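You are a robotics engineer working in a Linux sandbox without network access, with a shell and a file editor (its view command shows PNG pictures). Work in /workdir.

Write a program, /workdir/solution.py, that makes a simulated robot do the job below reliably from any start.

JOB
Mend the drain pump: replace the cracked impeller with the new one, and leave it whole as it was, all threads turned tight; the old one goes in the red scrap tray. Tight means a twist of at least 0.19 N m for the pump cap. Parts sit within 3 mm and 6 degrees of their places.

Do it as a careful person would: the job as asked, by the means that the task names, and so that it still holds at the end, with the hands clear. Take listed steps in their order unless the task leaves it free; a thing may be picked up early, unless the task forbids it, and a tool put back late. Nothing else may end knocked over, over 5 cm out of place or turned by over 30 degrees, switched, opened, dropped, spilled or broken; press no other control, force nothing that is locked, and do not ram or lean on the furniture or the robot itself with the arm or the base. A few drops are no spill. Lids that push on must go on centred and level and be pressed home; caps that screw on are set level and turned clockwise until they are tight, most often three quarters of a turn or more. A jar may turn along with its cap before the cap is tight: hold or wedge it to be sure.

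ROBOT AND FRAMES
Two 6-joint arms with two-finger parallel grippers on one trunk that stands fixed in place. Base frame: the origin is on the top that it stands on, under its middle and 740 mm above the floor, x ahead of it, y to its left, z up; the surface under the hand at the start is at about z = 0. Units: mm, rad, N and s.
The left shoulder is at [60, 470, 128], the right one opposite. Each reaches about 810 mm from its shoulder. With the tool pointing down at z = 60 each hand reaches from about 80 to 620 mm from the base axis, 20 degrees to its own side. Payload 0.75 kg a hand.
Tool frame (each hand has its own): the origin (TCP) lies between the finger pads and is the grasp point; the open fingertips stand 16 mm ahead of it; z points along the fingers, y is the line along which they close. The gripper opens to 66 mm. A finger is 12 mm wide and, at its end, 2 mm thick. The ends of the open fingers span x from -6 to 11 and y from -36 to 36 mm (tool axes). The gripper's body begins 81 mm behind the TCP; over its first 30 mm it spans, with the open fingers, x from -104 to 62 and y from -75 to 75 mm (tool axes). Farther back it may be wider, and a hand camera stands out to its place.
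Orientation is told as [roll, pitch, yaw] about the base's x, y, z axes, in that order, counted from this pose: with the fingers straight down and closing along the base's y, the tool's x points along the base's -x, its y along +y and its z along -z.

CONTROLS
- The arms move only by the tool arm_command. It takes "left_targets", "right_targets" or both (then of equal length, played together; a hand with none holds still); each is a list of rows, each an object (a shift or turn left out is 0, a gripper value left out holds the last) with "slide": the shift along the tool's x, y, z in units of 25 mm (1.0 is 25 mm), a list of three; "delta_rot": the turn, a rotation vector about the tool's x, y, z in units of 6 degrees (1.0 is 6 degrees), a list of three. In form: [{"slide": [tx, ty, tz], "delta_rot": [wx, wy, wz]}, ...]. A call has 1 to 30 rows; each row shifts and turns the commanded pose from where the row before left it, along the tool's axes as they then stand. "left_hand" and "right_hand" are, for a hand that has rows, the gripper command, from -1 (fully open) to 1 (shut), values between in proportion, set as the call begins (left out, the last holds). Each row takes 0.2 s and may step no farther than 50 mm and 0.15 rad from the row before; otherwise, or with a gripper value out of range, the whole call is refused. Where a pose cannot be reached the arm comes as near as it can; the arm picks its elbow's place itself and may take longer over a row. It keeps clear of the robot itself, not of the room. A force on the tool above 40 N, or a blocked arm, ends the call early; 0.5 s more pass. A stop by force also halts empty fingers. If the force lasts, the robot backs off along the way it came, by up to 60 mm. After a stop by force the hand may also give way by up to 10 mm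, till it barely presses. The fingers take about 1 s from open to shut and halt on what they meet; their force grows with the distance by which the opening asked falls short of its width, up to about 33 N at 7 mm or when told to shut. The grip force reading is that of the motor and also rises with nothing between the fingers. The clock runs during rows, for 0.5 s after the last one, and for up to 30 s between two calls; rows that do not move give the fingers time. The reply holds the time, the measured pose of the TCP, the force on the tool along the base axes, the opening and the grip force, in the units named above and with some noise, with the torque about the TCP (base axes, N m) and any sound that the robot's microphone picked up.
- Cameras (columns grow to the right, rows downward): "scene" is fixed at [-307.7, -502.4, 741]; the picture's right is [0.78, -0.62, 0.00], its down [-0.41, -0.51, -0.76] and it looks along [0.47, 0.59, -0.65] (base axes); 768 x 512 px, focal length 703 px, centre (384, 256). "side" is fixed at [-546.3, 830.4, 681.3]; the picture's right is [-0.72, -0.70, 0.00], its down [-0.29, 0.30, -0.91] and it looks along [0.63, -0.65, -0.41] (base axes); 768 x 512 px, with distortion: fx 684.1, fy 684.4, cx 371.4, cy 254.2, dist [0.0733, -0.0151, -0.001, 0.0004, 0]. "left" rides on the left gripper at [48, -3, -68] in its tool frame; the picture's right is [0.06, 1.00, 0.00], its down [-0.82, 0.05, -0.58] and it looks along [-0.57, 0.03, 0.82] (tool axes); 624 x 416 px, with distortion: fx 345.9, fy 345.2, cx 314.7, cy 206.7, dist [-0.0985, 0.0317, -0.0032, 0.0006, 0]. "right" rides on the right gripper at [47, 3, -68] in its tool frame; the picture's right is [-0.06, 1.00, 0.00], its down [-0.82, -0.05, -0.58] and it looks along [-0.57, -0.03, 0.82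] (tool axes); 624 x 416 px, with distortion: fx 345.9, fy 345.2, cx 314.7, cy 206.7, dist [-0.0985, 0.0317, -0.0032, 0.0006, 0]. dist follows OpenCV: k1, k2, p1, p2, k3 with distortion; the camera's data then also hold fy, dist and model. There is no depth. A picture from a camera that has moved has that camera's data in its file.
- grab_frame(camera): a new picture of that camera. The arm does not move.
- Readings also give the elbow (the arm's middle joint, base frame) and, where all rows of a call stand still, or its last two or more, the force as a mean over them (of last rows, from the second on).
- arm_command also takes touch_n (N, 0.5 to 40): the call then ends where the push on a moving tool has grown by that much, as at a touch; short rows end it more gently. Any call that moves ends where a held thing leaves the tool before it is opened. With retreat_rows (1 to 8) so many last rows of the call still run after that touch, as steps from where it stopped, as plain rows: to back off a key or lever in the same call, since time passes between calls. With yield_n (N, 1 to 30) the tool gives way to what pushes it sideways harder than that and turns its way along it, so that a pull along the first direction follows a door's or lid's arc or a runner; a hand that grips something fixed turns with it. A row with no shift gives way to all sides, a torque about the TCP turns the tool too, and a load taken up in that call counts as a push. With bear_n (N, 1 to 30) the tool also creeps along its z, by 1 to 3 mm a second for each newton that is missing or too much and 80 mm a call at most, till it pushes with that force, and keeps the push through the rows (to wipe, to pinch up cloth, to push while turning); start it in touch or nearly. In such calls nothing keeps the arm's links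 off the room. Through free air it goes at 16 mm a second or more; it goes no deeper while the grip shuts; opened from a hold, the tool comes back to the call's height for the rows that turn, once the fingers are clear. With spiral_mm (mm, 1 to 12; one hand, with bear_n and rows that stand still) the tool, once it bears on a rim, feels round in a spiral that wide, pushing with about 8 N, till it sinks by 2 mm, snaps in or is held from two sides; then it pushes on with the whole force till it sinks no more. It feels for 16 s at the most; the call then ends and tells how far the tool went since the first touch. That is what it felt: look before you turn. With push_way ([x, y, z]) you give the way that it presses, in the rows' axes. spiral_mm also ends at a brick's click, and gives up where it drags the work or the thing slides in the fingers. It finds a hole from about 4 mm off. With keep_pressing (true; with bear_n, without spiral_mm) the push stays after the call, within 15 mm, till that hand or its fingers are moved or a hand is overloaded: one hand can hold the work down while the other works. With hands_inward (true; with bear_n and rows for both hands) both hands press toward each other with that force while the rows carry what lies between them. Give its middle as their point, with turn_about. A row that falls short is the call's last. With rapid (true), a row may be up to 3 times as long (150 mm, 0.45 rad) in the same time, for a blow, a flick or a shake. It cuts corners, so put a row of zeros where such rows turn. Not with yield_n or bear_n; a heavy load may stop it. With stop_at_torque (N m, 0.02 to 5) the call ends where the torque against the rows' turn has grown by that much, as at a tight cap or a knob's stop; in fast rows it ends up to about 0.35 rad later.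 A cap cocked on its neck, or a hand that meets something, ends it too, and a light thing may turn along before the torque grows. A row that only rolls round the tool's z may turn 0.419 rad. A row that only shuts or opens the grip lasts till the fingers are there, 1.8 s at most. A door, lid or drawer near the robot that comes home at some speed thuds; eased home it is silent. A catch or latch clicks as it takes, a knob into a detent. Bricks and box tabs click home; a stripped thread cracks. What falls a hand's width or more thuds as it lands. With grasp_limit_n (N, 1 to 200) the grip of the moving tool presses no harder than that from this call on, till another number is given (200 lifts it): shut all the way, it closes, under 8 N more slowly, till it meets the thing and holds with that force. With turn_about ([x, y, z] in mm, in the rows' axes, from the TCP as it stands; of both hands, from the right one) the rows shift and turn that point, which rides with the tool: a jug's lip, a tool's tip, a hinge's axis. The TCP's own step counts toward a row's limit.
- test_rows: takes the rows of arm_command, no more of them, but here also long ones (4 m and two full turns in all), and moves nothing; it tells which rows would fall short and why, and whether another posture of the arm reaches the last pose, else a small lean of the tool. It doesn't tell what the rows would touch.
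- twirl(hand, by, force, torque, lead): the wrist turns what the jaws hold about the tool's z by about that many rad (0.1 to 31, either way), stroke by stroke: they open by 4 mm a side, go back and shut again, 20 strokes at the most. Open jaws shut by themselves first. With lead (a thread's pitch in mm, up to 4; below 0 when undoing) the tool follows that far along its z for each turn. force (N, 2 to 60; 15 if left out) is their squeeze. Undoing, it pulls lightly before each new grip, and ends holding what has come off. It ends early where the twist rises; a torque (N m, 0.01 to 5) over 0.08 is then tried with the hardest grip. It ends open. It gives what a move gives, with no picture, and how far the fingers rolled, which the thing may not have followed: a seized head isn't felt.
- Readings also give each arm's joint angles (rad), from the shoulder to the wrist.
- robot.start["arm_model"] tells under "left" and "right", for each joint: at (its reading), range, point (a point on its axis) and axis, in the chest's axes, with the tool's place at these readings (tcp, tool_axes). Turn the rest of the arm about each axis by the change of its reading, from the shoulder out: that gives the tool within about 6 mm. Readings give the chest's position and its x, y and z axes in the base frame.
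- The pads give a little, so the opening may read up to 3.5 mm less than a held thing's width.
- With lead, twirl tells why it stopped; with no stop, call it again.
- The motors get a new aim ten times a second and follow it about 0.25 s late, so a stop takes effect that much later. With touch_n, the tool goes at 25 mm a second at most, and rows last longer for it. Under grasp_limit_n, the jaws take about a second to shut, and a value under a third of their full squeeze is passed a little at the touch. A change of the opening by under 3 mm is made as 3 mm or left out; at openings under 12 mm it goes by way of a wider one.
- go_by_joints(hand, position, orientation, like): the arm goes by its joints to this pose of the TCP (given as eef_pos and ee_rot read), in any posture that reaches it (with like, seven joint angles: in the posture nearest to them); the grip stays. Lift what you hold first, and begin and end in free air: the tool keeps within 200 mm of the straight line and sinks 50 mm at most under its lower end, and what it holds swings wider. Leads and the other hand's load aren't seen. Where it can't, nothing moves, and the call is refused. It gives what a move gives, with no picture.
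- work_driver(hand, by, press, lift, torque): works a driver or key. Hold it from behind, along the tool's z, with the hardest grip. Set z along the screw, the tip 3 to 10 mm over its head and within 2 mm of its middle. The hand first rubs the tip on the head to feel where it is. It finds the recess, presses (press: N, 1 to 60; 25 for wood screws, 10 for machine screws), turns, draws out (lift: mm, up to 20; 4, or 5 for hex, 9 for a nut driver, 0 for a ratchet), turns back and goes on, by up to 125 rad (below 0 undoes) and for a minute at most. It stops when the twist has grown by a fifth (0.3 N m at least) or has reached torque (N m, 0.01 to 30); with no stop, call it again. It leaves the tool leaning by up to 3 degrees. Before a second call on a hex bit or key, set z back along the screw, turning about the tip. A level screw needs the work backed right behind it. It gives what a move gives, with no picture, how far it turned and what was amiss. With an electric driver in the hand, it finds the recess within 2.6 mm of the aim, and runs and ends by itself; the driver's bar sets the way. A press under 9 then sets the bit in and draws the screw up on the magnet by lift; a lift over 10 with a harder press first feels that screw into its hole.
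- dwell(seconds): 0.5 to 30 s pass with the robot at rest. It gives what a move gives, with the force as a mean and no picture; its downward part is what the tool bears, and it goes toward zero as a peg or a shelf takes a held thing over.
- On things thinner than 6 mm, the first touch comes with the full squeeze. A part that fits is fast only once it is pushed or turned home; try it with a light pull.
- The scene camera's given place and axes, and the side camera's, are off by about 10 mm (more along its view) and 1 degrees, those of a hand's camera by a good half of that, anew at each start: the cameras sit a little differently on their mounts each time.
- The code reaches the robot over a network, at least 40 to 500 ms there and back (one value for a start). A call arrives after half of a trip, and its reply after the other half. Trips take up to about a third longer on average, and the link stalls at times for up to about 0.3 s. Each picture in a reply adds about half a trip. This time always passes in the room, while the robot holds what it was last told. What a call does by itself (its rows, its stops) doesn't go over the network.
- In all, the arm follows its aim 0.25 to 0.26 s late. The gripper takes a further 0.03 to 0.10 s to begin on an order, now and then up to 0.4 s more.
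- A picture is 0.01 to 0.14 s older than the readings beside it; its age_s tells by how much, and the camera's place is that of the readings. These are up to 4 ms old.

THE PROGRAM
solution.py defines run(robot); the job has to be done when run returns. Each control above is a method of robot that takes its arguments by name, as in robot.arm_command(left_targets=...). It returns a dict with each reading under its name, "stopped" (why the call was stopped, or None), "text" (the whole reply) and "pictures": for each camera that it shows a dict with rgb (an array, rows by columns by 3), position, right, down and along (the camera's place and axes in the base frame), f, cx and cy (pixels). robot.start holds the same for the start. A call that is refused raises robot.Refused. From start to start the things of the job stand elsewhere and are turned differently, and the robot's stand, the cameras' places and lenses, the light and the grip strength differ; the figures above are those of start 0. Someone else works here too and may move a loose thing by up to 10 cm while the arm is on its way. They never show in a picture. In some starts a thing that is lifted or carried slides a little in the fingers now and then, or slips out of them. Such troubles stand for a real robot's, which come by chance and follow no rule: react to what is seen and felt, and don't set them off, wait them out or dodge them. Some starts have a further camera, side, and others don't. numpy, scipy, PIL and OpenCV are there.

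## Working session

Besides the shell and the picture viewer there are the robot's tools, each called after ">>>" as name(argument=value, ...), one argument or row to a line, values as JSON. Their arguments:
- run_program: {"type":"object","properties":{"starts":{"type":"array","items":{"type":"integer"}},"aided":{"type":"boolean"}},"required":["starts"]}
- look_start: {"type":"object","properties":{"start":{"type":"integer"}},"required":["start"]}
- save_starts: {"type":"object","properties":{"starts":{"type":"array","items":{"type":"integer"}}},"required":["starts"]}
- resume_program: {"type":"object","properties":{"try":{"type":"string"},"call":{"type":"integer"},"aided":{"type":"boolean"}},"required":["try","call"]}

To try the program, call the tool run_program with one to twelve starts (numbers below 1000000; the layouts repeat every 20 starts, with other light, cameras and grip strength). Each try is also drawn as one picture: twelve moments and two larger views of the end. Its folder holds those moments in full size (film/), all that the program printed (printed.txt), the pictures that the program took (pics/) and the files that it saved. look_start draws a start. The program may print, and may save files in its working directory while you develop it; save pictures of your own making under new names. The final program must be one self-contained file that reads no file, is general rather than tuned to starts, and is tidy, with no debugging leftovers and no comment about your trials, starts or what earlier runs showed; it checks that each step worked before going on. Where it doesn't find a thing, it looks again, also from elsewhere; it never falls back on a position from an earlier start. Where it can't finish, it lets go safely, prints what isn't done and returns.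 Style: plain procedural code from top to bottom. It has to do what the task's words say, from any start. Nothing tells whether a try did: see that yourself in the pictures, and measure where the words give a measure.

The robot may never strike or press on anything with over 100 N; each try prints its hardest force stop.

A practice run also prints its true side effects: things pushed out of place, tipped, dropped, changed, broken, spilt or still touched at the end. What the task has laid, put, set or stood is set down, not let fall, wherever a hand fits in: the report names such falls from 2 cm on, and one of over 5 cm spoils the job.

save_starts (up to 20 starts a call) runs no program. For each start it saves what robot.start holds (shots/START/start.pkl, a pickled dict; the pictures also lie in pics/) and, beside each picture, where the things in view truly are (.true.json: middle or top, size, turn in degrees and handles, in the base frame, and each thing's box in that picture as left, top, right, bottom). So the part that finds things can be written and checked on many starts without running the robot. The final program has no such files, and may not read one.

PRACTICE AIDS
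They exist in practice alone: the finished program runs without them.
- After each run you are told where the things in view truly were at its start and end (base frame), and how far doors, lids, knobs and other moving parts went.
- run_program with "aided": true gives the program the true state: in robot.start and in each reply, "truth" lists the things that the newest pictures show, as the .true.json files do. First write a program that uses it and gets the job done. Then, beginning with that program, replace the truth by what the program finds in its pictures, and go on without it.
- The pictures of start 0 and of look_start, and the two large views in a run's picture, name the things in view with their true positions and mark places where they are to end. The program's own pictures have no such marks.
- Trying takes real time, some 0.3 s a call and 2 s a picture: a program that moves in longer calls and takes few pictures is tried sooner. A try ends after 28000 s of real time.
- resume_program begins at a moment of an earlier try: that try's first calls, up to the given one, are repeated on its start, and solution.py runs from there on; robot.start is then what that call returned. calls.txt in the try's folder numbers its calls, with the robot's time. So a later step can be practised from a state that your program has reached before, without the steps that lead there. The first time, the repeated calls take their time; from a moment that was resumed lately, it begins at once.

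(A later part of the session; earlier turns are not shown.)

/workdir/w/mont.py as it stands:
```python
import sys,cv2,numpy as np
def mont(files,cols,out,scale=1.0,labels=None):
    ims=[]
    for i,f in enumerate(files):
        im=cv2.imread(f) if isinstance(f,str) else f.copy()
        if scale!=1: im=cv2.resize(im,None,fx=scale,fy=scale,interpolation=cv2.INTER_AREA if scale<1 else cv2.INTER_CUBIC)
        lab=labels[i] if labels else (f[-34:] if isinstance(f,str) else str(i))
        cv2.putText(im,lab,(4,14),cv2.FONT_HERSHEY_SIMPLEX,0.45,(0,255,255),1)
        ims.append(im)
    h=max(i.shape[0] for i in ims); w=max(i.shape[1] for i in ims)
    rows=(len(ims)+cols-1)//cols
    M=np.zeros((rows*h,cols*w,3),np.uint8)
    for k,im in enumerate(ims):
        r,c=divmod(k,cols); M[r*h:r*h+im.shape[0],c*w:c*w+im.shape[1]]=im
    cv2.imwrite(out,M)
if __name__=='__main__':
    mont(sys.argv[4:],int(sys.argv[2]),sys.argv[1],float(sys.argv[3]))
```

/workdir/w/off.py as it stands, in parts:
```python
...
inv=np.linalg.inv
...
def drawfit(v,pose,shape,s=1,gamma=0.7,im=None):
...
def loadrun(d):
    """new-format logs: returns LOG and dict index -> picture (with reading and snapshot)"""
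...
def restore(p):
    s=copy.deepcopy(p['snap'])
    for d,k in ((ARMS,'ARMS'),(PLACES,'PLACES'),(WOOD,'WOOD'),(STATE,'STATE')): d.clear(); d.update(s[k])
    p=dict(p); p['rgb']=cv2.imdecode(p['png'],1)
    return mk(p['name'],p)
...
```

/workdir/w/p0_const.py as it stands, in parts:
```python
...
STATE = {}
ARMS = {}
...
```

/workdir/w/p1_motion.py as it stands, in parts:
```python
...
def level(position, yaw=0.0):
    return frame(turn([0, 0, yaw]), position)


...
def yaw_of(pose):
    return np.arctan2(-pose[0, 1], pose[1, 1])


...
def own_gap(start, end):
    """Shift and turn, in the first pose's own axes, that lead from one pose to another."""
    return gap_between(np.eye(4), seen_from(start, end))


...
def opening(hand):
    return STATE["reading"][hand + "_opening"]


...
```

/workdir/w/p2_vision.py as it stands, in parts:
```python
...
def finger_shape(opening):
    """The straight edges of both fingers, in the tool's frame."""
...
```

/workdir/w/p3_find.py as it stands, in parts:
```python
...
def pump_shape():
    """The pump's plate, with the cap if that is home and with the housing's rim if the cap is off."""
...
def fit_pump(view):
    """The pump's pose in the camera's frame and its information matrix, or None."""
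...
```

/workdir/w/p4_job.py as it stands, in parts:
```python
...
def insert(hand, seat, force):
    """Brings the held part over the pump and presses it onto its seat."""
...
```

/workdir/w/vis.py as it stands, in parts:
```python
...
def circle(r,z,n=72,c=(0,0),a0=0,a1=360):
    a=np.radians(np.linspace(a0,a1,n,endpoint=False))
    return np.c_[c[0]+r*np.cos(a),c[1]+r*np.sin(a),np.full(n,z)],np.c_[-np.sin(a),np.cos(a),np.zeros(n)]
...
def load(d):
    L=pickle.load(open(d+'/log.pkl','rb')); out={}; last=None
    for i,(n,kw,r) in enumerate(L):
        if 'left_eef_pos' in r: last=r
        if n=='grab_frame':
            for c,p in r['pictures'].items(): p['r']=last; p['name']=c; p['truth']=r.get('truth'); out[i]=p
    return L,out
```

```bash
cd /workdir; head -120 runs/019_start8/printed.txt | cut -c1-250; cat w/off.py
```

```text
[0 t=0] > look_around[]
[5 t=6] > get_ready[]
  [7 t=9] calibrate_mount['left'] True [ 51.93  -9.26 -67.94]
  [10 t=14] find_pump['left'] (297.3 -1.6 0.0 | 65.4 tilt 0.0) true(284 -7 0 | -116 tilt 0) off=[ 0.    0.22  0.11 -1.92 -1.55  0.15]
  [20 t=27] calibrate_arm['left'] (297.3 -2.9 0.0 | 65.0 tilt 0.0) true(284 -7 0 | -116 tilt 0) off=[-0.02  0.55 -0.39 -1.89 -1.37 -0.23]
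  [24 t=31] find_tray['green tray', 'left'] (296.0 248.0 0.0 | 92.0 tilt 0.0)true(283 242 0 | -88 tilt 0)
  [30 t=36] find_outside['left', 'new impeller'] (253.3 199.4 3.4 | 3.1 tilt 0.0)true(243 195 4 | -88 tilt 0)
[31 t=39] > take_cap_off[]
  [33 t=40] find_room['left', 'cap'] [147.3  167.06   0.  ]
  [36 t=44] find_pump['left'] (297.4 -3.2 0.0 | 65.1 tilt 0.0) true(284 -7 0 | -116 tilt 0) off=[-0.02  0.55 -0.39 -1.9  -1.37 -0.22]
  [36 t=44] find_in_pump['left', 'cap'] (297.3 -3.2 97.9 | -115.6 tilt 0.0)true(284 -7 98 | -116 tilt 0)
  [36 t=44] find_cap['left'] unscrewed 0.0
  [43 t=54] take_hold['left', 'cap', -1.24] tool(296.4 -3.2 131.8 | -116.2 tilt 0.3) F=[1.4, -2.5, -1.1] T=[-0.06, -0.05, 0.05] op=13.3 tcp in part [ 0.41  0.03 33.81] tilt [-0.27 -0.06]
  [44 t=57] twist['left', 2.48] False tool(296.5 -3.1 132.8 | 25.0 tilt 1.2) F=[1.2, -1.9, 7.2] T=[0.05, -0.13, -0.05] op=13.3
  [50 t=66] weigh_sighting['left']{'still': False} REJECTED
  [52 t=68] find_pump['left'] (297.5 -3.2 0.0 | 65.1 tilt 0.0) true(284 -7 0 | -116 tilt 0) off=[-0.02  0.54 -0.39 -1.9  -1.37 -0.22]
  [52 t=68] find_in_pump['left', 'cap'] (297.7 -3.0 99.3 | 22.9 tilt 0.0)true(284 -7 99 | 22 tilt 0)
  [52 t=68] find_cap['left'] unscrewed 138.6
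  [58 t=80] take_hold['left', 'cap', -1.24] tool(297.1 -2.9 135.6 | -157.2 tilt 0.3) F=[6.7, -14.4, 2.2] T=[0.2, 0.05, 0.03] op=13.1 tcp in part [-0.51  0.04 36.27] tilt [-0.27  0.07]
  [59 t=83] twist['left', 2.48] False tool(296.0 -2.9 136.9 | -16.2 tilt 1.6) F=[3.6, -5.9, 11.2] T=[0.4, 0.0, -0.07] op=13.3
  [65 t=92] find_pump['left'] (297.6 -2.7 0.0 | 64.8 tilt 0.0) true(284 -7 0 | -116 tilt 0) off=[-0.02  0.59 -0.39 -1.85 -1.34 -0.25]
  [65 t=92] find_in_pump['left', 'cap'] (297.6 -2.7 99.7 | 163.7 tilt 0.0)true(284 -7 100 | 163 tilt 0)
  [65 t=92] find_cap['left'] unscrewed 279.7
      [68] !! ["stopped in row 7 (left hand): the force on the tool changed by as much as was asked; the commanded pose now lies on the row's line, as far along as 
  [71 t=104] take_hold['left', 'cap', -1.24] tool(297.3 -3.4 134.3 | 163.6 tilt 0.2) F=[4.2, -11.5, 0.2] T=[0.23, -0.01, -0.01] op=13.1 tcp in part [ 0.08 -0.06 34.61] tilt [-0.16  0.09]
  [72 t=108] twist['left', 2.48] False tool(295.4 -2.1 135.5 | -55.1 tilt 1.4) F=[-5.4, 9.8, 2.3] T=[-0.09, 0.15, -0.06] op=13.3
  [78 t=115] find_pump['left'] (296.7 -2.5 0.0 | 64.6 tilt 0.0) true(284 -7 0 | -116 tilt 0) off=[-0.02  0.64 -0.37 -1.8  -1.32 -0.28]
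  [78 t=115] find_in_pump['left', 'cap'] (296.9 -2.6 100.6 | -55.5 tilt 0.0)true(284 -7 102 | -56 tilt 0)
  [78 t=115] find_cap['left'] unscrewed 420.6
      [81] !! ["stopped in row 5 (left hand): the force on the tool changed by as much as was asked; the commanded pose now lies on the row's line, as far along as 
  [85 t=124] take_hold['left', 'cap', -1.24] tool(297.1 -4.6 138.4 | -55.5 tilt 0.5) F=[-0.2, 0.7, 3.1] T=[0.1, 0.1, -0.01] op=13.1 tcp in part [ 1.75  0.09 37.79] tilt [-0.49 -0.14]
  [86 t=127] twist['left', 2.48] False tool(296.0 -1.5 139.4 | 85.7 tilt 0.2) F=[-5.2, 10.1, 8.8] T=[-0.05, -0.16, -0.04] op=13.1
  [91 t=137] find_pump['left'] (296.1 -2.3 0.0 | 64.6 tilt 0.0) true(284 -7 0 | -116 tilt 0) off=[-0.02  0.68 -0.36 -1.75 -1.3  -0.32]
  [91 t=137] find_in_pump['left', 'cap'] (296.4 -2.3 101.1 | 85.6 tilt 0.0)true(284 -7 103 | 85 tilt 0)
  [91 t=137] find_cap['left'] unscrewed 561.8
      [96] !! ["stopped in row 3 (left hand): the force on the tool changed by as much as was asked; the commanded pose now lies on the row's line, as far along as 
      [97] !! ["stopped in row 2 (left hand): the force on the tool changed by as much as was asked; the commanded pose now lies on the row's line, as far along as 
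  [100 t=148] take_hold['left', 'cap', -1.24] tool(295.9 -2.4 137.4 | -94.7 tilt 0.1) F=[2.9, -5.1, 3.8] T=[0.22, 0.0, 0.02] op=13.1 tcp in part [-0.1  -0.03 36.27] tilt [ 0.06 -0.06]
  [101 t=152] twist['left', 2.48] False tool(295.3 -3.7 138.5 | 46.5 tilt 0.9) F=[-4.0, 5.8, 1.7] T=[0.03, -0.18, -0.03] op=13.3
  [106 t=161] find_pump['left'] (295.8 -2.5 0.0 | 64.6 tilt 0.0) true(284 -7 0 | -116 tilt 0) off=[-0.02  0.71 -0.35 -1.7  -1.28 -0.34]
  [106 t=161] find_in_pump['left', 'cap'] (296.1 -2.3 102.0 | -132.3 tilt 0.0)true(284 -7 104 | -134 tilt 0)
  [106 t=161] find_cap['left'] unscrewed 703.9
      [110] !! ["stopped in row 7 (left hand): the force on the tool changed by as much as was asked; the commanded pose now lies on the row's line, as far along as 
  [113 t=172] take_hold['left', 'cap', -1.24] tool(296.0 -2.4 137.6 | -132.3 tilt 0.2) F=[5.4, -11.3, -0.4] T=[0.15, 0.01, 0.0] op=13.1 tcp in part [ 0.15 -0.1  35.58] tilt [-0.18  0.16]
  [114 t=175] twist['left', 2.48] False tool(295.0 -3.0 138.7 | 8.9 tilt 1.5) F=[4.0, -8.0, 8.6] T=[0.4, -0.13, -0.07] op=13.3
  [120 t=184] find_pump['left'] (295.7 -2.3 0.0 | 64.6 tilt 0.0) true(284 -7 0 | -116 tilt 0) off=[-0.02  0.73 -0.34 -1.66 -1.27 -0.37]
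  [120 t=184] find_in_pump['left', 'cap'] (296.1 -2.3 103.0 | 8.6 tilt 0.0)true(284 -7 105 | 8 tilt 0)
  [120 t=184] find_cap['left'] unscrewed 484.8
      [124] !! ["stopped in row 3 (left hand): the force on the tool changed by as much as was asked; the commanded pose now lies on the row's line, as far along as 
      [125] !! ["stopped in row 2 (left hand): the force on the tool changed by as much as was asked; the commanded pose now lies on the row's line, as far along as 
  [129 t=198] take_hold['left', 'cap', -1.24] tool(295.3 -2.9 139.0 | -171.5 tilt 0.1) F=[-0.9, 1.9, -2.6] T=[-0.06, 0.17, -0.01] op=13.1 tcp in part [-0.87  0.03 36.07] tilt [-0.05  0.05]
  [130 t=201] twist['left', 2.48] False tool(295.6 -3.2 139.1 | -30.5 tilt 1.2) F=[1.9, -5.6, 10.3] T=[0.38, 0.01, -0.11] op=13.3
  [136 t=208] find_pump['left'] (295.0 -2.3 0.0 | 64.6 tilt 0.0) true(284 -7 0 | -116 tilt 0) off=[-0.02  0.75 -0.33 -1.61 -1.26 -0.4 ]
  [136 t=208] find_in_pump['left', 'cap'] (295.5 -2.2 103.4 | 150.4 tilt 0.0)true(284 -7 106 | 149 tilt 0)
  [136 t=208] find_cap['left'] unscrewed 626.5
      [140] !! ["stopped in row 4 (left hand): the force on the tool changed by as much as was asked; the commanded pose now lies on the row's line, as far along as 
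      [141] !! ["stopped in row 3 (left hand): the force on the tool changed by as much as was asked; the commanded pose now lies on the row's line, as far along as 
  [144 t=223] take_hold['left', 'cap', -1.24] tool(295.3 -2.8 138.9 | 150.3 tilt 0.1) F=[0.3, -1.4, 4.3] T=[0.19, 0.02, -0.01] op=13.1 tcp in part [-0.15 -0.03 35.45] tilt [-0.02  0.05]
  [145 t=226] twist['left', 2.48] False tool(295.4 -3.7 139.1 | -68.3 tilt 0.7) F=[-4.8, 7.9, 4.1] T=[-0.21, -0.2, -0.02] op=13.3
  [150 t=232] find_pump['left'] (294.8 -2.3 0.0 | 64.5 tilt 0.0) true(284 -7 0 | -116 tilt 0) off=[-0.02  0.78 -0.31 -1.55 -1.24 -0.43]
  [150 t=232] find_in_pump['left', 'cap'] (295.1 -2.2 102.6 | -67.7 tilt 0.0)true(284 -7 106 | -68 tilt 0)
  [150 t=232] find_cap['left'] unscrewed 768.6
      [154] !! ["stopped in row 4 (left hand): the force on the tool changed by as much as was asked; the commanded pose now lies on the row's line, as far along as 
      [155] !! ["stopped in row 2 (left hand): the force on the tool changed by as much as was asked; the commanded pose now lies on the row's line, as far along as 
  [159 t=243] take_hold['left', 'cap', -1.24] tool(294.9 -2.5 141.6 | -67.4 tilt 0.1) F=[-4.8, 8.7, -0.1] T=[-0.14, -0.15, 0.03] op=13.3 tcp in part [ 0.22 -0.07 38.98] tilt [-0.05  0.1 ]
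  [160 t=245] twist['left', 1.51] False tool(294.6 -3.7 141.3 | 18.3 tilt 1.1) F=[0.2, -2.0, 16.9] T=[0.38, 0.25, -0.15] op=13.3
  [165 t=254] find_pump['left'] (294.0 -2.2 0.0 | 64.5 tilt 0.0) true(284 -7 0 | -116 tilt 0) off=[-0.02  0.8  -0.3  -1.5  -1.23 -0.45]
  [165 t=254] find_in_pump['left', 'cap'] (294.7 -1.9 102.3 | 18.3 tilt 0.0)true(284 -7 106 | 17 tilt 0)
  [165 t=254] find_cap['left'] unscrewed 494.6
      [168] !! ["stopped in row 3 (left hand): the force on the tool changed by as much as was asked; the commanded pose now lies on the row's line, as far along as 
  [172 t=265] take_hold['left', 'cap', -1.24] tool(295.1 -2.8 140.0 | -161.6 tilt 0.5) F=[-4.5, 10.3, 0.0] T=[-0.05, -0.1, 0.02] op=13.1 tcp in part [ 0.05  0.35 37.71] tilt [0.1  0.53]
  [173 t=268] twist['left', 2.48] False tool(294.4 -3.3 139.3 | -20.6 tilt 1.3) F=[-0.9, 1.6, 15.7] T=[0.42, -0.08, -0.14] op=13.3
  [179 t=277] find_pump['left'] (293.8 -2.1 0.0 | 64.5 tilt 0.0) true(284 -7 0 | -116 tilt 0) off=[-0.02  0.82 -0.29 -1.45 -1.22 -0.48]
  [179 t=277] find_in_pump['left', 'cap'] (294.4 -1.7 102.3 | 159.4 tilt 0.0)true(284 -7 106 | 159 tilt 0)
  [179 t=277] find_cap['left'] unscrewed 635.7
      [183] !! ["stopped in row 4 (left hand): the force on the tool changed by as much as was asked; the commanded pose now lies on the row's line, as far along as 
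  [187 t=291] take_hold['left', 'cap', -1.24] tool(293.5 -2.2 140.9 | 159.3 tilt 0.2) F=[-3.5, 4.7, 0.6] T=[-0.1, 0.08, -0.04] op=13.3 tcp in part [ 0.65 -0.08 38.56] tilt [0.12 0.11]
  [188 t=294] twist['left', 2.48] False tool(295.3 -3.5 139.8 | -59.5 tilt 1.3) F=[3.1, -6.1, 11.3] T=[0.12, -0.01, -0.13] op=13.3
  [193 t=300] find_pump['left'] (293.8 -2.5 0.0 | 64.6 tilt 0.0) true(284 -7 0 | -116 tilt 0) off=[-0.03  0.82 -0.29 -1.41 -1.21 -0.5 ]
  [193 t=300] find_in_pump['left', 'cap'] (294.6 -1.9 102.4 | -59.0 tilt 0.0)true(284 -7 106 | -61 tilt 0)
  [193 t=300] find_cap['left'] unscrewed 417.2
      [197] !! ["stopped in row 3 (left hand): the force on the tool changed by as much as was asked; the commanded pose now lies on the row's line, as far along as 
  [205 t=314] take_hold['left', 'cap', -1.24] tool(294.2 -1.9 137.4 | -59.3 tilt 0.2) F=[-1.8, 1.8, 0.4] T=[-0.14, -0.13, -0.01] op=13.3 tcp in part [-0.29 -0.08 34.95] tilt [0.17 0.14]
  [206 t=317] twist['left', 2.48] False tool(294.3 -3.6 137.2 | 81.8 tilt 1.0) F=[3.5, -5.4, 9.2] T=[0.3, 0.12, -0.08] op=13.3
  [211 t=328] find_pump['left'] (293.1 -2.5 0.0 | 64.4 tilt 0.0) true(284 -7 0 | -116 tilt 0) off=[-0.03  0.83 -0.29 -1.34 -1.2  -0.53]
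  [211 t=328] find_in_pump['left', 'cap'] (293.7 -2.0 102.4 | 80.3 tilt 0.0)true(284 -7 106 | 80 tilt 0)
  [211 t=328] find_cap['left'] unscrewed 556.6
      [215] !! ["stopped in row 5 (left hand): the force on the tool changed by as much as was asked; the commanded pose now lies on the row's line, as far along as 
  [219 t=338] take_hold['left', 'cap', -1.24] tool(294.2 -1.4 139.3 | -100.2 tilt 0.2) F=[-4.4, 8.2, -0.9] T=[-0.05, -0.11, -0.02] op=13.3 tcp in part [ 0.7   0.05 36.86] tilt [0.15 0.09]
  [220 t=342] twist['left', 2.48] False tool(293.2 -3.9 138.9 | 40.7 tilt 0.9) F=[1.0, -0.8, 8.1] T=[0.32, 0.0, -0.1] op=13.3
  [225 t=350] find_pump['left'] (292.4 -2.4 0.0 | 64.4 tilt 0.0) true(284 -7 0 | -116 tilt 0) off=[-0.03  0.85 -0.28 -1.28 -1.19 -0.55]
  [225 t=350] find_in_pump['left', 'cap'] (293.1 -1.5 102.6 | -136.5 tilt 0.0)true(284 -7 106 | -140 tilt 0)
  [225 t=350] find_cap['left'] unscrewed 699.9
      [229] !! ["stopped in row 7 (left hand): the force on the tool changed by as much as was asked; the commanded pose now lies on the row's line, as far along as 
      [230] !! ["stopped in row 2 (left hand): the force on the tool changed by as much as was asked; the commanded pose now lies on the row's line, as far along as 
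      [231] !! ["stopped in row 2 (left hand): the force on the tool changed by as much as was asked; the commanded pose now lies on the row's line, as far along as 
  [231 t=360] lower['left'] RAISED Trouble('the left hand met something on its way down')
  [231 t=360] take_hold['left', 'cap', -1.24] RAISED Trouble('the left hand met something on its way down')
[231 t=360] take_cap_off[] RAISED Trouble('the left hand met something on its way down')
take cap off: the left hand met something on its way down
[232 t=362] > take_cap_off[]
  [234 t=365] find_room['left', 'cap'] [142.35 167.61   0.  ]
  [237 t=369] find_pump['left'] (292.5 -3.0 0.0 | 64.8 tilt 0.0) true(284 -7 0 | -116 tilt 0) off=[-0.03  0.81 -0.31 -1.26 -1.2  -0.56]
  [237 t=369] find_in_pump['left', 'cap'] (293.3 -2.3 103.0 | -137.9 tilt 0.0)true(284 -7 106 | -140 tilt 0)
  [237 t=369] find_cap['left'] unscrewed 698.1
      [240] !! ["stopped in row 6 (left hand): the force on the tool changed by as much as was asked; the commanded pose now lies on the row's line, as far along as 
      [241] !! ["stopped in row 3 (left hand): the force on the tool changed by as much as was asked; the commanded pose now lies on the row's line, as far along as 
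  [244 t=380] take_hold['left', 'cap', -1.24] tool(294.1 -2.8 139.4 | -138.2 tilt 0.3) F=[6.9, -13.4, 0.7] T=[0.08, 0.1, -0.03] op=13.1 tcp in part [-0.29  0.05 36.41] tilt [ 0.33 -0.07]
  [245 t=383] twist['left', 2.48] False tool(294.2 -3.2 139.0 | 2.8 tilt 1.4) F=[4.1, -7.9, 11.7] T=[0.41, 0.17, -0.08] op=13.3
  [251 t=391] find_pump['left'] (292.0 -2.7 0.0 | 64.3 tilt 0.0) true(284 -7 0 | -116 tilt 0) off=[-0.03  0.83 -0.29 -1.2  -1.19 -0.59]
  [251 t=391] find_in_pump['left', 'cap'] (292.9 -2.0 102.5 | 2.7 tilt 0.0)true(284 -7 106 | 2 tilt 0)
  [251 t=391] find_cap['left'] unscrewed 479.1
  [260 t=405] take_hold['left', 'cap', -1.24] tool(293.7 -3.1 139.8 | -177.6 tilt 0.5) F=[1.0, -2.3, 3.5] T=[0.11, 0.09, -0.02] op=13.1 tcp in part [ 0.73  0.26 37.23] tilt [0.27 0.4 ]
  [261 t=408] twist['left', 2.48] False tool(294.2 -3.6 139.4 | -36.8 tilt 1.5) F=[1.5, -2.8, 15.2] T=[0.31, 0.07, -0.1] op=13.3
  [266 t=415] find_pump['left'] (291.6 -3.1 0.0 | 64.3 tilt 0.0) true(284 -7 0 | -116 tilt 0) off=[-0.03  0.86 -0.27 -1.13 -1.17 -0.61]
  [266 t=415] find_in_pump['left', 'cap'] (292.3 -2.6 102.0 | 148.9 tilt 0.0)true(284 -7 106 | 149 tilt 0)
  [266 t=415] find_cap['left'] unscrewed 625.4
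      [269] !! ["stopped in row 4 (left hand): the force on the tool changed by as much as was asked; the commanded pose now lies on the row's line, as far along as 
  [277 t=432] take_hold['left', 'cap', -1.24] tool(292.4 -2.6 138.8 | 148.9 tilt 0.1) F=[1.2, 0.2, 2.7] T=[0.14, 0.04, -0.02] op=13.1 tcp in part [-0.16 -0.01 36.78] tilt [-0.09  0.01]
  [278 t=435] twist['left', 2.48] False tool(293.6 -4.2 138.7 | -69.8 tilt 1.1) F=[2.3, -5.1, 9.6] T=[0.29, 0.12, -0.11] op=13.3
import sys,pickle,os; sys.path.insert(0,'w')
for f in ('p0_const','p1_motion','p2_vision','p3_find','p4_job'):
    if os.path.exists(f'w/{f}.py'): exec(compile(open(f'w/{f}.py').read(),f,'exec'))
from mont import mont
from scipy.optimize import least_squares
np.set_printoptions(precision=2, suppress=True, linewidth=220)
inv=np.linalg.inv
D=np.array([1,1,1,57.3,57.3,57.3])
def mk(camera,p):
    if 'r' in p: STATE['reading']=p['r']
    v=view_of(camera,p); v['rgb']=p['rgb']; return v
def loadlog(d):
    L=pickle.load(open(d+'/log.pkl','rb')); out={}; last=None
    for i,(n,kw,r) in enumerate(L):
        if 'left_eef_pos' in r: last=r
        if n=='grab_frame':
            for c,p in r['pictures'].items(): p['r']=last; p['name']=c; p['truth']=r.get('truth'); out[i]=p
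    return L,out
def boot(st):
    STATE['reading']=st; WOOD.clear(); PLACES.clear()
    for h in HANDS: set_up_arm(h,st)
def drawfit(v,pose,shape,s=1,gamma=0.7,im=None):
    if im is None:
        im=(255*(v['rgb'][...,::-1]/255)**gamma).astype(np.uint8); im[v['clear']<0.5,0]=90
        im=cv2.resize(im,None,fx=s,fy=s,interpolation=cv2.INTER_CUBIC)
    for o in shape['outlines']:
        P,E,A,n=trace(v,pose,o,shape['bodies'],2.0); U=project(v,carry_over(pose,P))
        eye=inv(pose)[:3,3]; Q=o['points'].copy(); Q[((eye-Q)*o['normals']).sum(1)>0,2]-=o['depth']
        for u in project(v,carry_over(pose,Q)): cv2.circle(im,tuple(int(x) for x in ((u+.5)*s-.5)*16),12,(0,0,255),-1,cv2.LINE_AA,4)
        for u,e,a in zip(U,E,A): cv2.circle(im,tuple(int(x) for x in ((e+.5)*s-.5)*16),18,(0,255,0) if abs((u-e)@a)<0.9 else (0,200,255),-1,cv2.LINE_AA,4)
    return im
def truth(r,name):
    for o in r.get('truth') or []:
        if o['name']==name: return o
def tpose(o): return level(list(o['centre'][:2])+[o['foot_top_z'][0]],np.radians(o['yaw']))
def classpic(v):
    im=np.zeros(v['light'].shape+(3,),np.uint8)+128
    for n,c in dict(wood=(140,190,220),navy=(200,60,0),teal=(200,200,0),green=(0,170,0),red=(0,0,220),brown=(20,70,140),white=(255,255,255),black=(0,0,0)).items(): im[v[n]>0.5]=c
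    return im
def fit_dims(items, make, x0, doubt, reaches=(5,3,2), fixed_prior=None):
    """items: list of (view, pose in camera); make(x)->shape"""
    x=np.array(x0,float); n=len(x); ch=np.zeros((len(items),6))
    for reach in reaches:
        T=[]
        for (v,g),c in zip(items,ch):
            sh=make(x); pose=nudged(g,c); row=[]
            for k,o in enumerate(sh['outlines']):
                Pp,E,A,_=trace(v,pose,o,sh['bodies'],reach)
                eye=inv(pose)[:3,3]; Q=o['points'].copy(); low=((eye-Q)*o['normals']).sum(1)>0; Q[low,2]-=o['depth']
                idx=np.array([np.argmin(np.linalg.norm(Q-p,axis=1)) for p in Pp],int)
                row.append((k,idx,low[idx],E,A))
            T.append(row)
        def res(z):
            sh=make(z[:n]); out=[(z[:n]-x0)/(fixed_prior if fixed_prior is not None else 3.0)]
            for j,((v,g),row) in enumerate(zip(items,T)):
                c=z[n+6*j:n+6*j+6]; pose=nudged(g,c); out.append(c/doubt)
                for k,idx,low,E,A in row:
                    if len(idx)==0: continue
                    o=sh['outlines'][k]; Q=o['points'][idx].copy(); Q[low,2]-=o['depth']
                    out.append(((project(v,carry_over(pose,Q))-E)*A).sum(1)/0.4)
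            return np.concatenate(out)
        s=least_squares(res,np.r_[x,ch.ravel()],loss='cauchy',x_scale='jac')
        x=s.x[:n]; ch=s.x[n:].reshape(-1,6)
        print(reach,x,'median',np.median(abs(s.fun))*0.4)
    return x,[nudged(g,c) for (v,g),c in zip(items,ch)]

def loadrun(d):
    """new-format logs: returns LOG and dict index -> picture (with reading and snapshot)"""
    L=pickle.load(open(d+'/log.pkl','rb')); out={}; last=None
    for i,(n,kw,r,snap) in enumerate(L):
        if 'left_eef_pos' in r: last=r
        if n=='grab_frame':
            for c,p in r['pictures'].items():
                p['png']=p['rgb']; p['r']=last; p['name']=c; p['truth']=r.get('truth'); p['snap']=snap; out[i]=p
    return L,out
import copy
def restore(p):
    s=copy.deepcopy(p['snap'])
    for d,k in ((ARMS,'ARMS'),(PLACES,'PLACES'),(WOOD,'WOOD'),(STATE,'STATE')): d.clear(); d.update(s[k])
    p=dict(p); p['rgb']=cv2.imdecode(p['png'],1)
    return mk(p['name'],p)
def rectify(v,pose,z,span,cell=0.25):
    pts=grid((0,0),span,cell,z); px=project(v,carry_over(inv(v['pose'])@pose,pts))
    return cv2.remap(v['rgb'][...,::-1].copy(),px[...,0].astype(np.float32),px[...,1].astype(np.float32),cv2.INTER_CUBIC)
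```

```bash
cd /workdir; for r in 018_start2 018_start3 019_start4 019_start5 019_start6 019_start7 019_start8 019_start15; do echo == $r; grep -E "calibrate_mount|calibrate_arm|REJECTED" runs/$r/printed.txt | cut -c1-220; done; ls shots | head -80 | tr '\n' ' '; ls w
```

```text
== 018_start2
  [7 t=10] calibrate_mount['left'] True [ 53.35  -3.9  -67.4 ]
  [20 t=30] calibrate_arm['left'] (365.3 97.2 0.0 | 127.7 tilt 0.0) true(365 91 0 | -53 tilt 0) off=[ 0.   -0.12  0.1  -2.27  1.13 -2.13]
  [178 t=299] calibrate_mount['right'] True [ 46.74   2.95 -69.98]
  [191 t=319] calibrate_arm['right'] (379.7 82.6 0.0 | 126.1 tilt 0.0) true(365 91 0 | -53 tilt 0) off=[-0.09  0.32  0.03 -3.42 -1.51 -4.67]
== 018_start3
  [7 t=12] calibrate_mount['left'] True [ 51.85   0.14 -73.85]
  [20 t=36] calibrate_arm['left'] (160.3 3.6 0.0 | 110.6 tilt 0.0) true(156 1 0 | -70 tilt 0) off=[-0.03  0.19  0.04 -2.07  0.37 -2.24]
  [158 t=305] calibrate_mount['right'] True [ 53.11   1.94 -70.34]
  [171 t=329] calibrate_arm['right'] (154.7 2.6 0.0 | 110.5 tilt 0.0) true(156 1 0 | -70 tilt 0) off=[-0.03 -0.4   0.2   1.41 -0.91  1.23]
== 019_start4
  [7 t=9] calibrate_mount['left'] True [ 44.46   1.33 -75.04]
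  [20 t=26] calibrate_arm['left'] (288.9 8.8 0.0 | 90.0 tilt 0.0) true(288 7 0 | -90 tilt 0) off=[ 0.03 -0.04  0.06 -0.97  0.43 -2.73]
  [165 t=244] calibrate_mount['right'] True [ 49.85  -0.38 -66.49]
  [178 t=262] calibrate_arm['right'] (289.8 7.1 0.0 | 90.2 tilt 0.0) true(288 7 0 | -90 tilt 0) off=[ 0.01 -0.14 -0.17  0.65 -0.87 -2.98]
== 019_start5
  [7 t=9] calibrate_mount['left'] True [ 50.17  -6.44 -62.62]
  [27 t=35] calibrate_arm['left'] (359.2 75.4 0.0 | 92.3 tilt 0.0) true(367 80 0 | -87 tilt 0) off=[-0.01 -0.49  0.47  2.36  0.24  1.13]
  [193 t=289] calibrate_mount['right'] True [ 38.44   0.84 -62.65]
  [206 t=308] calibrate_arm['right'] (366.8 81.1 0.0 | 93.5 tilt 0.0) true(367 80 0 | -87 tilt 0) off=[ 0.03  0.15  0.16  0.21 -0.51 -0.86]
== 019_start6
  [7 t=8] calibrate_mount['left'] True [ 47.72   0.31 -75.43]
  [20 t=25] calibrate_arm['left'] (192.3 94.6 0.0 | 68.3 tilt 0.0) true(196 98 0 | -111 tilt 0) off=[ 0.   -0.34  0.37  3.15 -0.99 -0.96]
== 019_start7
  [7 t=8] calibrate_mount['left'] True [ 51.18  -4.29 -72.33]
  [20 t=26] calibrate_arm['left'] (308.8 38.8 0.0 | 115.0 tilt 0.0) true(316 45 0 | -64 tilt 0) off=[-0.02 -0.57  0.22  2.67 -0.27 -0.86]
  [193 t=284] calibrate_mount['right'] True [ 46.4   10.56 -78.16]
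  [206 t=303] calibrate_arm['right'] (310.7 46.6 0.0 | 116.5 tilt 0.0) true(316 45 0 | -64 tilt 0) off=[ 0.02 -0.22  0.21  0.96  0.28 -5.27]
== 019_start8
  [7 t=9] calibrate_mount['left'] True [ 51.93  -9.26 -67.94]
  [20 t=27] calibrate_arm['left'] (297.3 -2.9 0.0 | 65.0 tilt 0.0) true(284 -7 0 | -116 tilt 0) off=[-0.02  0.55 -0.39 -1.89 -1.37 -0.23]
  [50 t=66] weigh_sighting['left']{'still': False} REJECTED
== 019_start15
  [7 t=10] calibrate_mount['left'] True [ 45.7   -5.28 -65.61]
  [20 t=30] calibrate_arm['left'] (395.3 -9.5 0.0 | 80.0 tilt 0.0) true(391 -13 0 | -100 tilt 0) off=[ 0.03 -0.07  0.17 -1.55 -0.21  2.15]
  [248 t=411] calibrate_mount['right'] True [ 55.5    0.47 -69.49]
  [261 t=431] calibrate_arm['right'] (369.1 23.5 0.0 | 88.6 tilt 0.0) true(372 26 0 | -91 tilt 0) off=[ 0.01 -0.02  0.33 -0.54  1.18 -0.63]
0 1 10 11 12 13 14 15 16 17 18 19 2 3 4 5 6 7 8 9 a1.py
a10.py
a11.py
a12.py
a13.py
a14.py
a15.py
a2.py
a3.py
a4.py
a5.py
a6.py
a7.py
a8.py
a9.py
b1.py
b2.py
b3.py
b4.py
b5.py
b6.py
b7.py
b8.py
c1.py
c2.py
c3.py
c4.py
c5.py
cal0.pkl
dev.py
e1.py
e10.py
e2.py
e3.py
e4.py
e5.py
e6.py
e7.py
e8.py
e9.py
fing.pkl
fit12.pkl
fit12b.pkl
kin.py
m1.png
m2.png
mk.sh
mont.py
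off.py
old
p0_const.py
p1_motion.py
p2_vision.py
p3_find.py
p4_job.py
pics.py
show.py
vis.py
x1.py
x2.py
xlib.py
```

```bash
cd /workdir; cat > w/d1.py <<'E'
import sys; sys.path.insert(0,'w')
exec(open('w/off.py').read())
L,P=loadrun('runs/019_start8')
print([(i,p['name']) for i,p in P.items()][:24])
ims=[]
for i in (7,10,13,17,20,36,50,65):
    if i not in P: print('no',i); continue
    v=restore(P[i])
    if i==7:
        ARMS['left']['mount']=P[10]['snap']['ARMS']['left']['mount']; v['clear'][:]=1
        ims.append(drawfit(v,inv(ARMS['left']['mount']),finger_shape(opening('left')))); continue
    s=fit_pump(v)
    print(i,STATE['cap'],None if s is None else (v['pose']@s[0])[:3,3], None if s is None else own_gap(level([0,0,0]),level([0,0,0],-yaw_of(v['pose']@s[0]))@v['pose']@s[0])[3:]*57.3, None if s is None else np.sqrt(np.diag(inv(s[1])))*D)
    if s is not None: ims.append(drawfit(v,s[0],pump_shape()))
cv2.imwrite('w/m1.png',np.vstack([np.hstack(ims[k:k+2]) for k in range(0,len(ims)-1,2)]))
E
python3 w/d1.py
```

```text
[(3, 'scene'), (4, 'scene'), (5, 'scene'), (7, 'left'), (10, 'left'), (13, 'left'), (17, 'left'), (20, 'left'), (22, 'left'), (24, 'left'), (27, 'left'), (30, 'left'), (33, 'left'), (36, 'left'), (50, 'left'), (52, 'left'), (65, 'left'), (78, 'left'), (91, 'left'), (106, 'left'), (120, 'left'), (136, 'left'), (150, 'left'), (165, 'left')]
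10 home [281.91   1.04   0.79] [2.18 0.71 0.01] [0.21 0.24 0.37 0.17 0.16 0.21]
13 home [296.37  -0.6    0.9 ] [0.37 0.2  0.  ] [0.2  0.36 0.4  0.21 0.14 0.23]
17 home [296.05  -0.93  -1.93] [-0.14 -0.24  0.  ] [0.34 0.2  0.31 0.14 0.19 0.23]
20 home [297.42  -3.01   0.19] [-0.05  0.04 -0.  ] [0.19 0.22 0.31 0.15 0.14 0.2 ]
36 home [297.29  -3.27  -0.16] [0.02 0.02 0.  ] [0.2  0.23 0.36 0.17 0.15 0.21]
50 loose [297.73  -2.96   3.74] [-1.85 -2.34  0.04] [0.27 0.69 1.42 2.41 2.2  0.31]
65 loose [297.91  -2.96   2.81] [-1.62 -1.66  0.02] [0.26 0.64 1.35 2.32 2.24 0.3 ]
```

View /workdir/w/m1.png

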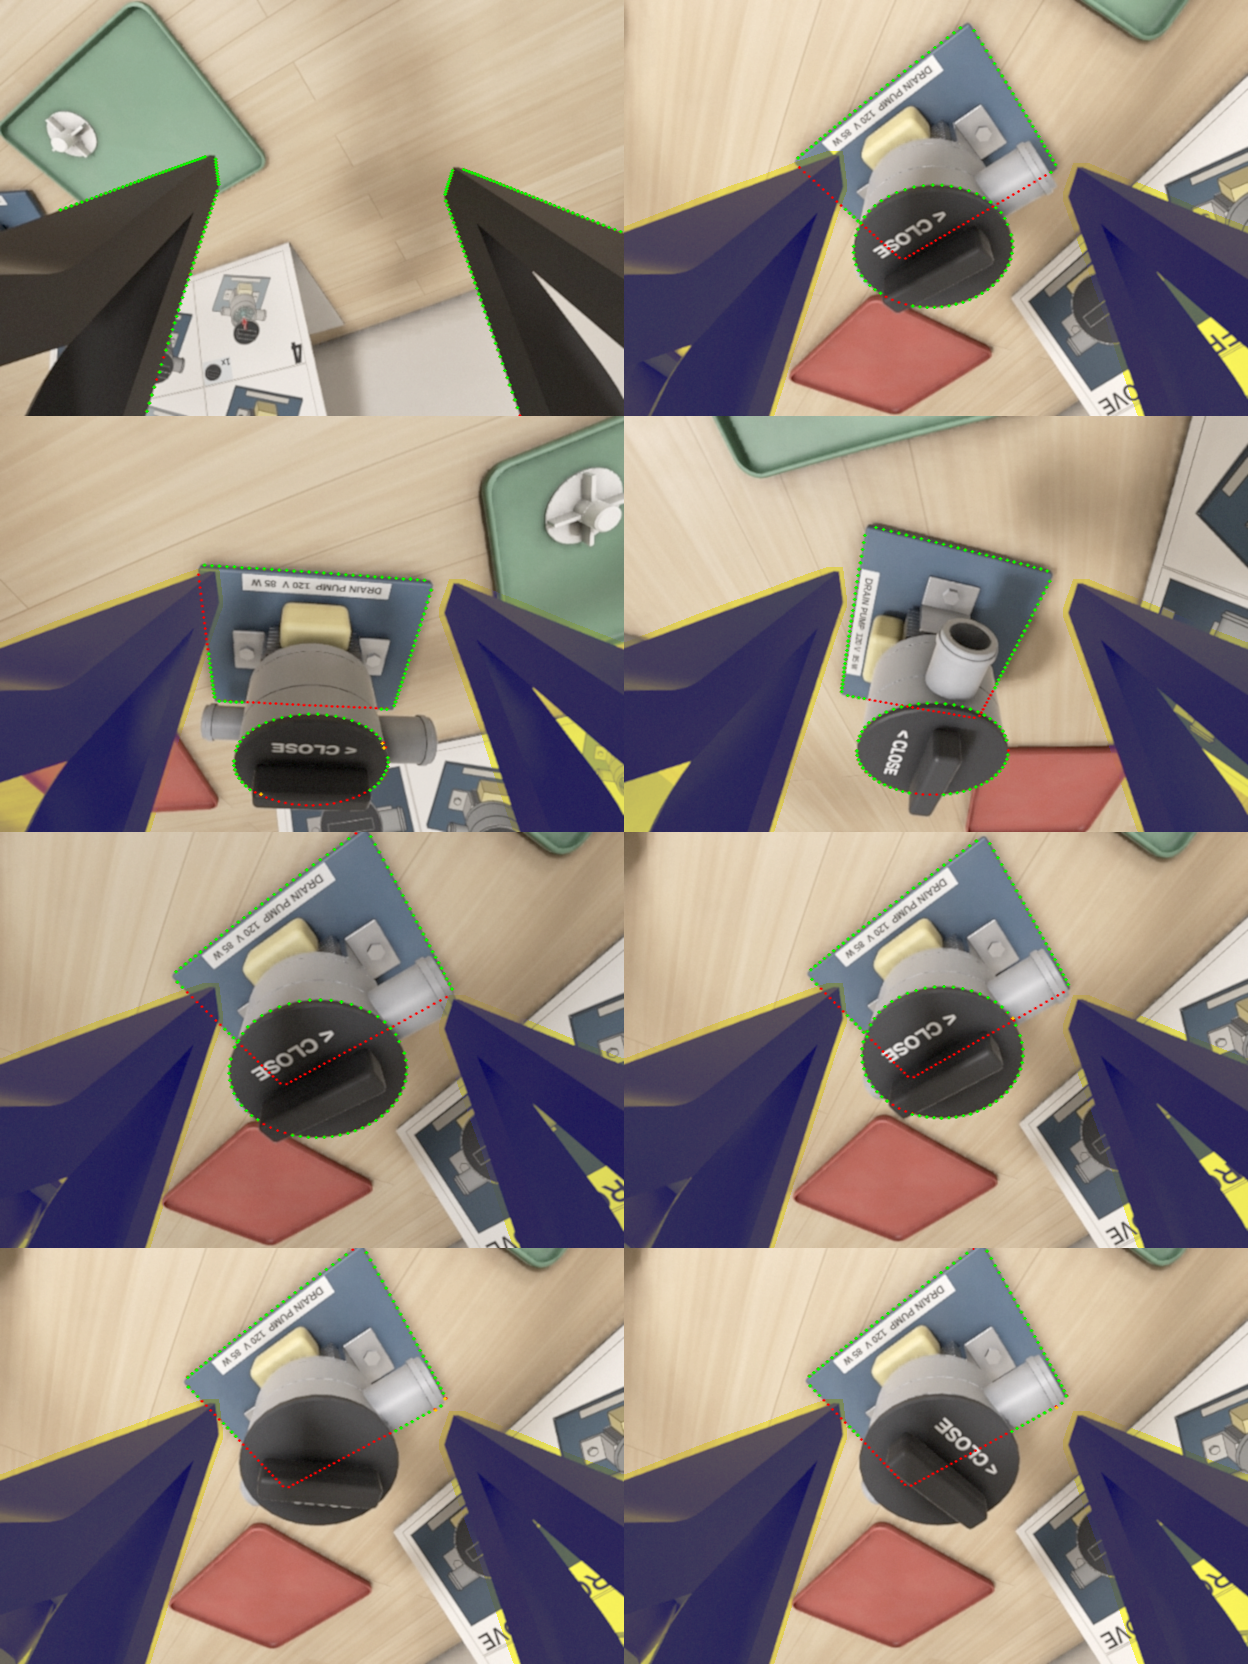

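```bash
cd /workdir; cat > w/d2.py <<'E'
import json,glob,numpy as np,cv2
ims=[]
for s in range(20):
    T={}
    for f in glob.glob(f'shots/{s}/pics/*.true.json'):
        d=json.load(open(f)); d=d if isinstance(d,list) else d.get('things',d)
        for o in d: T[o['name']]=o
    if s==0:
        for o in T.values(): print({k:v for k,v in o.items() if k!='box'})
    im=np.full((330,400,3),255,np.uint8); k=0.33
    px=lambda x,y:(int(200-y*k),int(270-x*k))
    for sh,c in (((60,470),(200,120,0)),((60,-470),(0,120,200))): cv2.circle(im,px(*sh),int(547*k),c,1); cv2.circle(im,px(*sh),4,c,-1); cv2.circle(im,px(*sh),int(190*k),c,1)
    for n,o in T.items():
        c=o['centre']; sz=o.get('size',[20,20,20]); a=np.radians(o.get('yaw',0)); R=np.array([[np.cos(a),-np.sin(a)],[np.sin(a),np.cos(a)]])
        P=np.array([[1,1],[1,-1],[-1,-1],[-1,1]])*np.array(sz[:2])/2@R.T+c[:2]
        col=(0,160,0) if 'green' in n else (0,0,255) if 'red' in n else (160,0,0) if 'pump' in n else (80,80,80)
        cv2.polylines(im,[np.array([px(*p) for p in P])],True,col,1)
    cv2.circle(im,px(0,0),3,(0,0,0),-1)
    cv2.putText(im,str(s),(5,20),0,0.6,(0,0,0),1); cv2.rectangle(im,(0,0),(399,329),(0,0,0),1); ims.append(im)
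cv2.imwrite('w/m1.png',np.vstack([np.hstack(ims[k:k+4]) for k in range(0,20,4)]))
E
python3 w/d2.py
```

```text
{'name': 'drain pump', 'centre': [255.0, 39.0, 54.0], 'size': [160.0, 130.0, 108.0], 'yaw': -66.0, 'tilt': 0, 'foot_top_z': [0.0, 108.0]}
{'name': 'new impeller', 'centre': [204.0, 296.0, 17.0], 'size': [48.0, 48.0, 26.0], 'yaw': -108.0, 'tilt': 0, 'foot_top_z': [4.0, 30.0]}
{'name': 'pump cap', 'centre': [255.0, 39.0, 115.0], 'size': [84.0, 84.0, 34.0], 'yaw': -66.0, 'tilt': 0, 'foot_top_z': [98.0, 132.0], 'handles': [[255.0, 39.0, 123.0]]}
{'name': 'pump scrap', 'top': [258.0, -250.0, 4.0], 'size': [204.0, 174.0], 'yaw': -70.0}
{'name': 'pump leaflet', 'centre': [509.0, 132.0, 133.0], 'size': [420.0, 193.0, 265.0], 'yaw': -95.0, 'tilt': 0, 'foot_top_z': [0.0, 265.0]}
{'name': 'red scrap tray', 'centre': [258.0, -250.0, 6.0], 'size': [210.0, 180.0, 12.0], 'yaw': -70.0, 'tilt': 0, 'foot_top_z': [0.0, 12.0]}
{'name': 'green spares tray', 'centre': [258.0, 325.0, 6.0], 'size': [210.0, 180.0, 12.0], 'yaw': -108.0, 'tilt': 0, 'foot_top_z': [0.0, 12.0]}Traceback (most recent call last):
  File "/workdir/w/d2.py", line 14, in <module>
    c=o['centre']; sz=o.get('size',[20,20,20]); a=np.radians(o.get('yaw',0)); R=np.array([[np.cos(a),-np.sin(a)],[np.sin(a),np.cos(a)]])
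      ~^^^^^^^^^^
KeyError: 'centre'
```

View /workdir/w/m1.png

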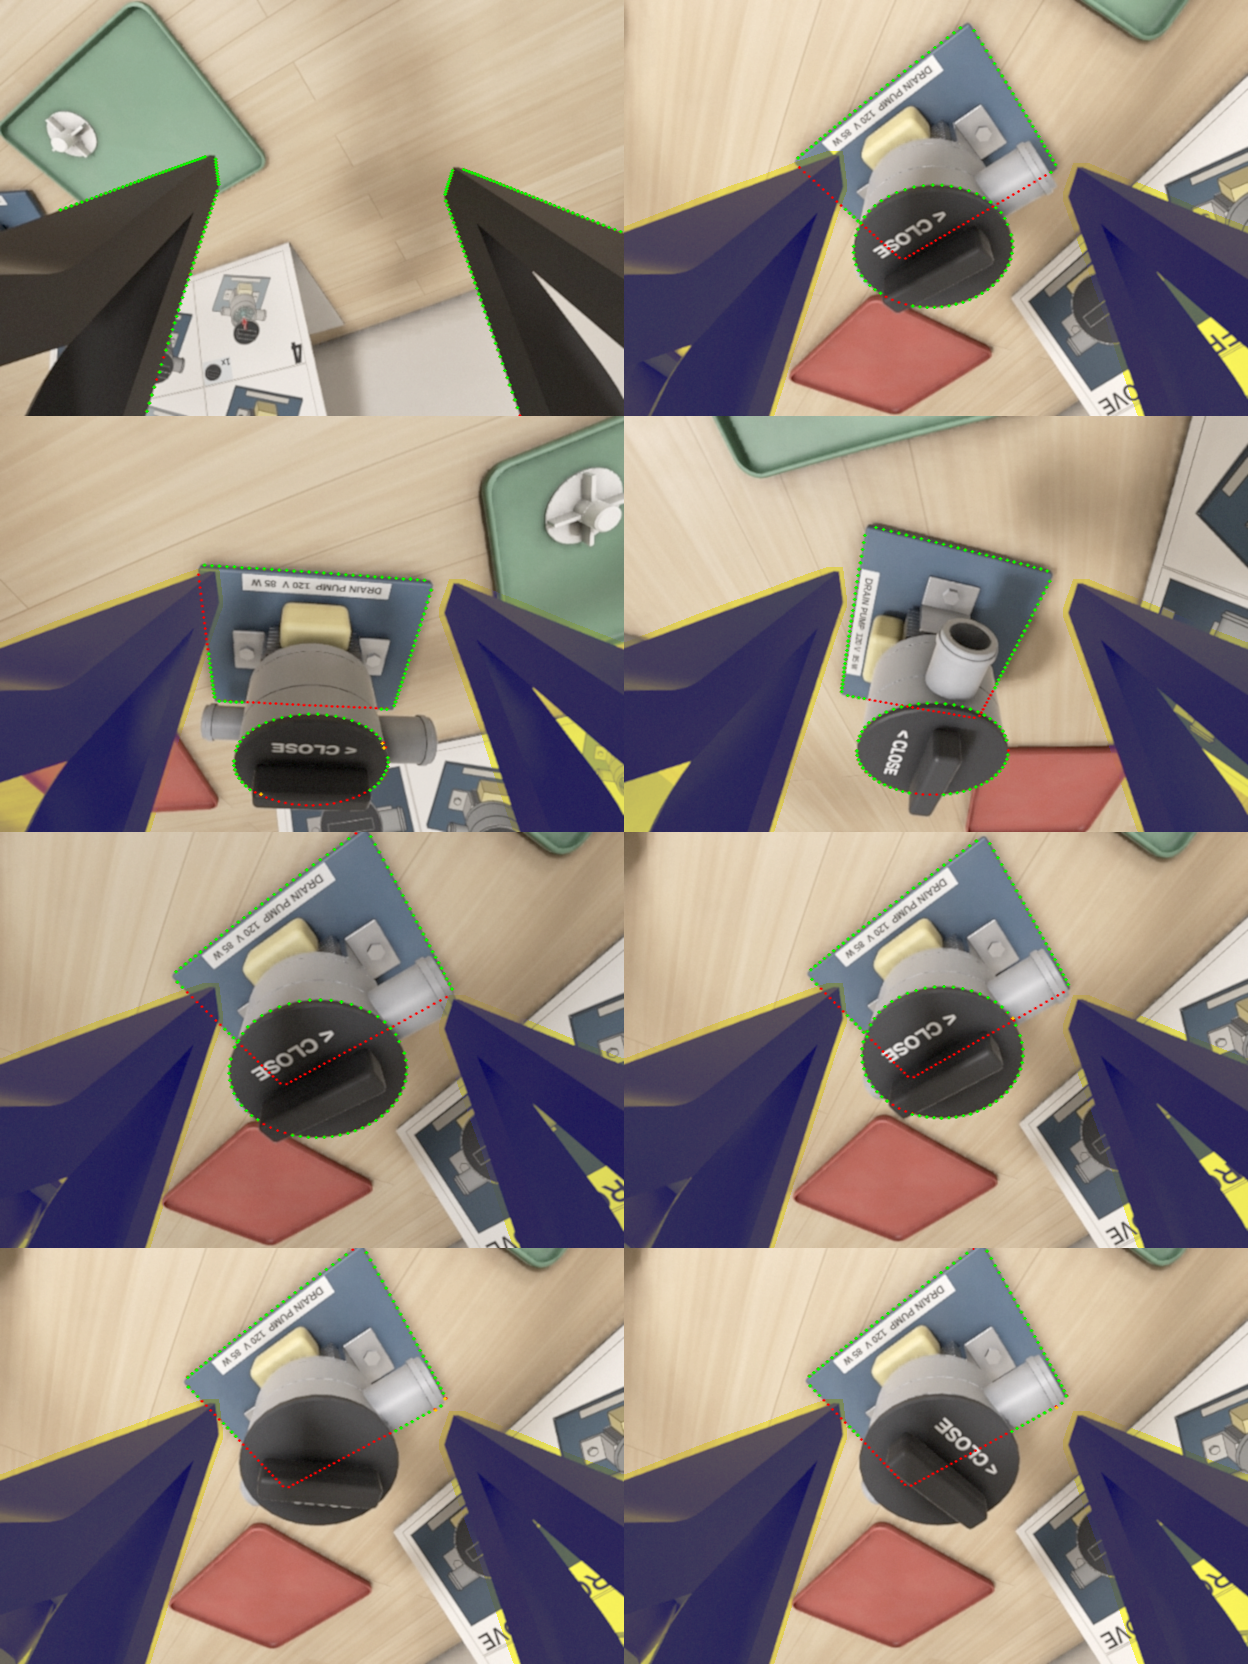

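```bash
cd /workdir; sed -i "s/        for o in d: T\[o\['name'\]\]=o/        for o in d:\n            if 'centre' in o: T[o['name']]=o/; /if s==0:/,+1d" w/d2.py; python3 w/d2.py && echo ok
```

```text
ok
```

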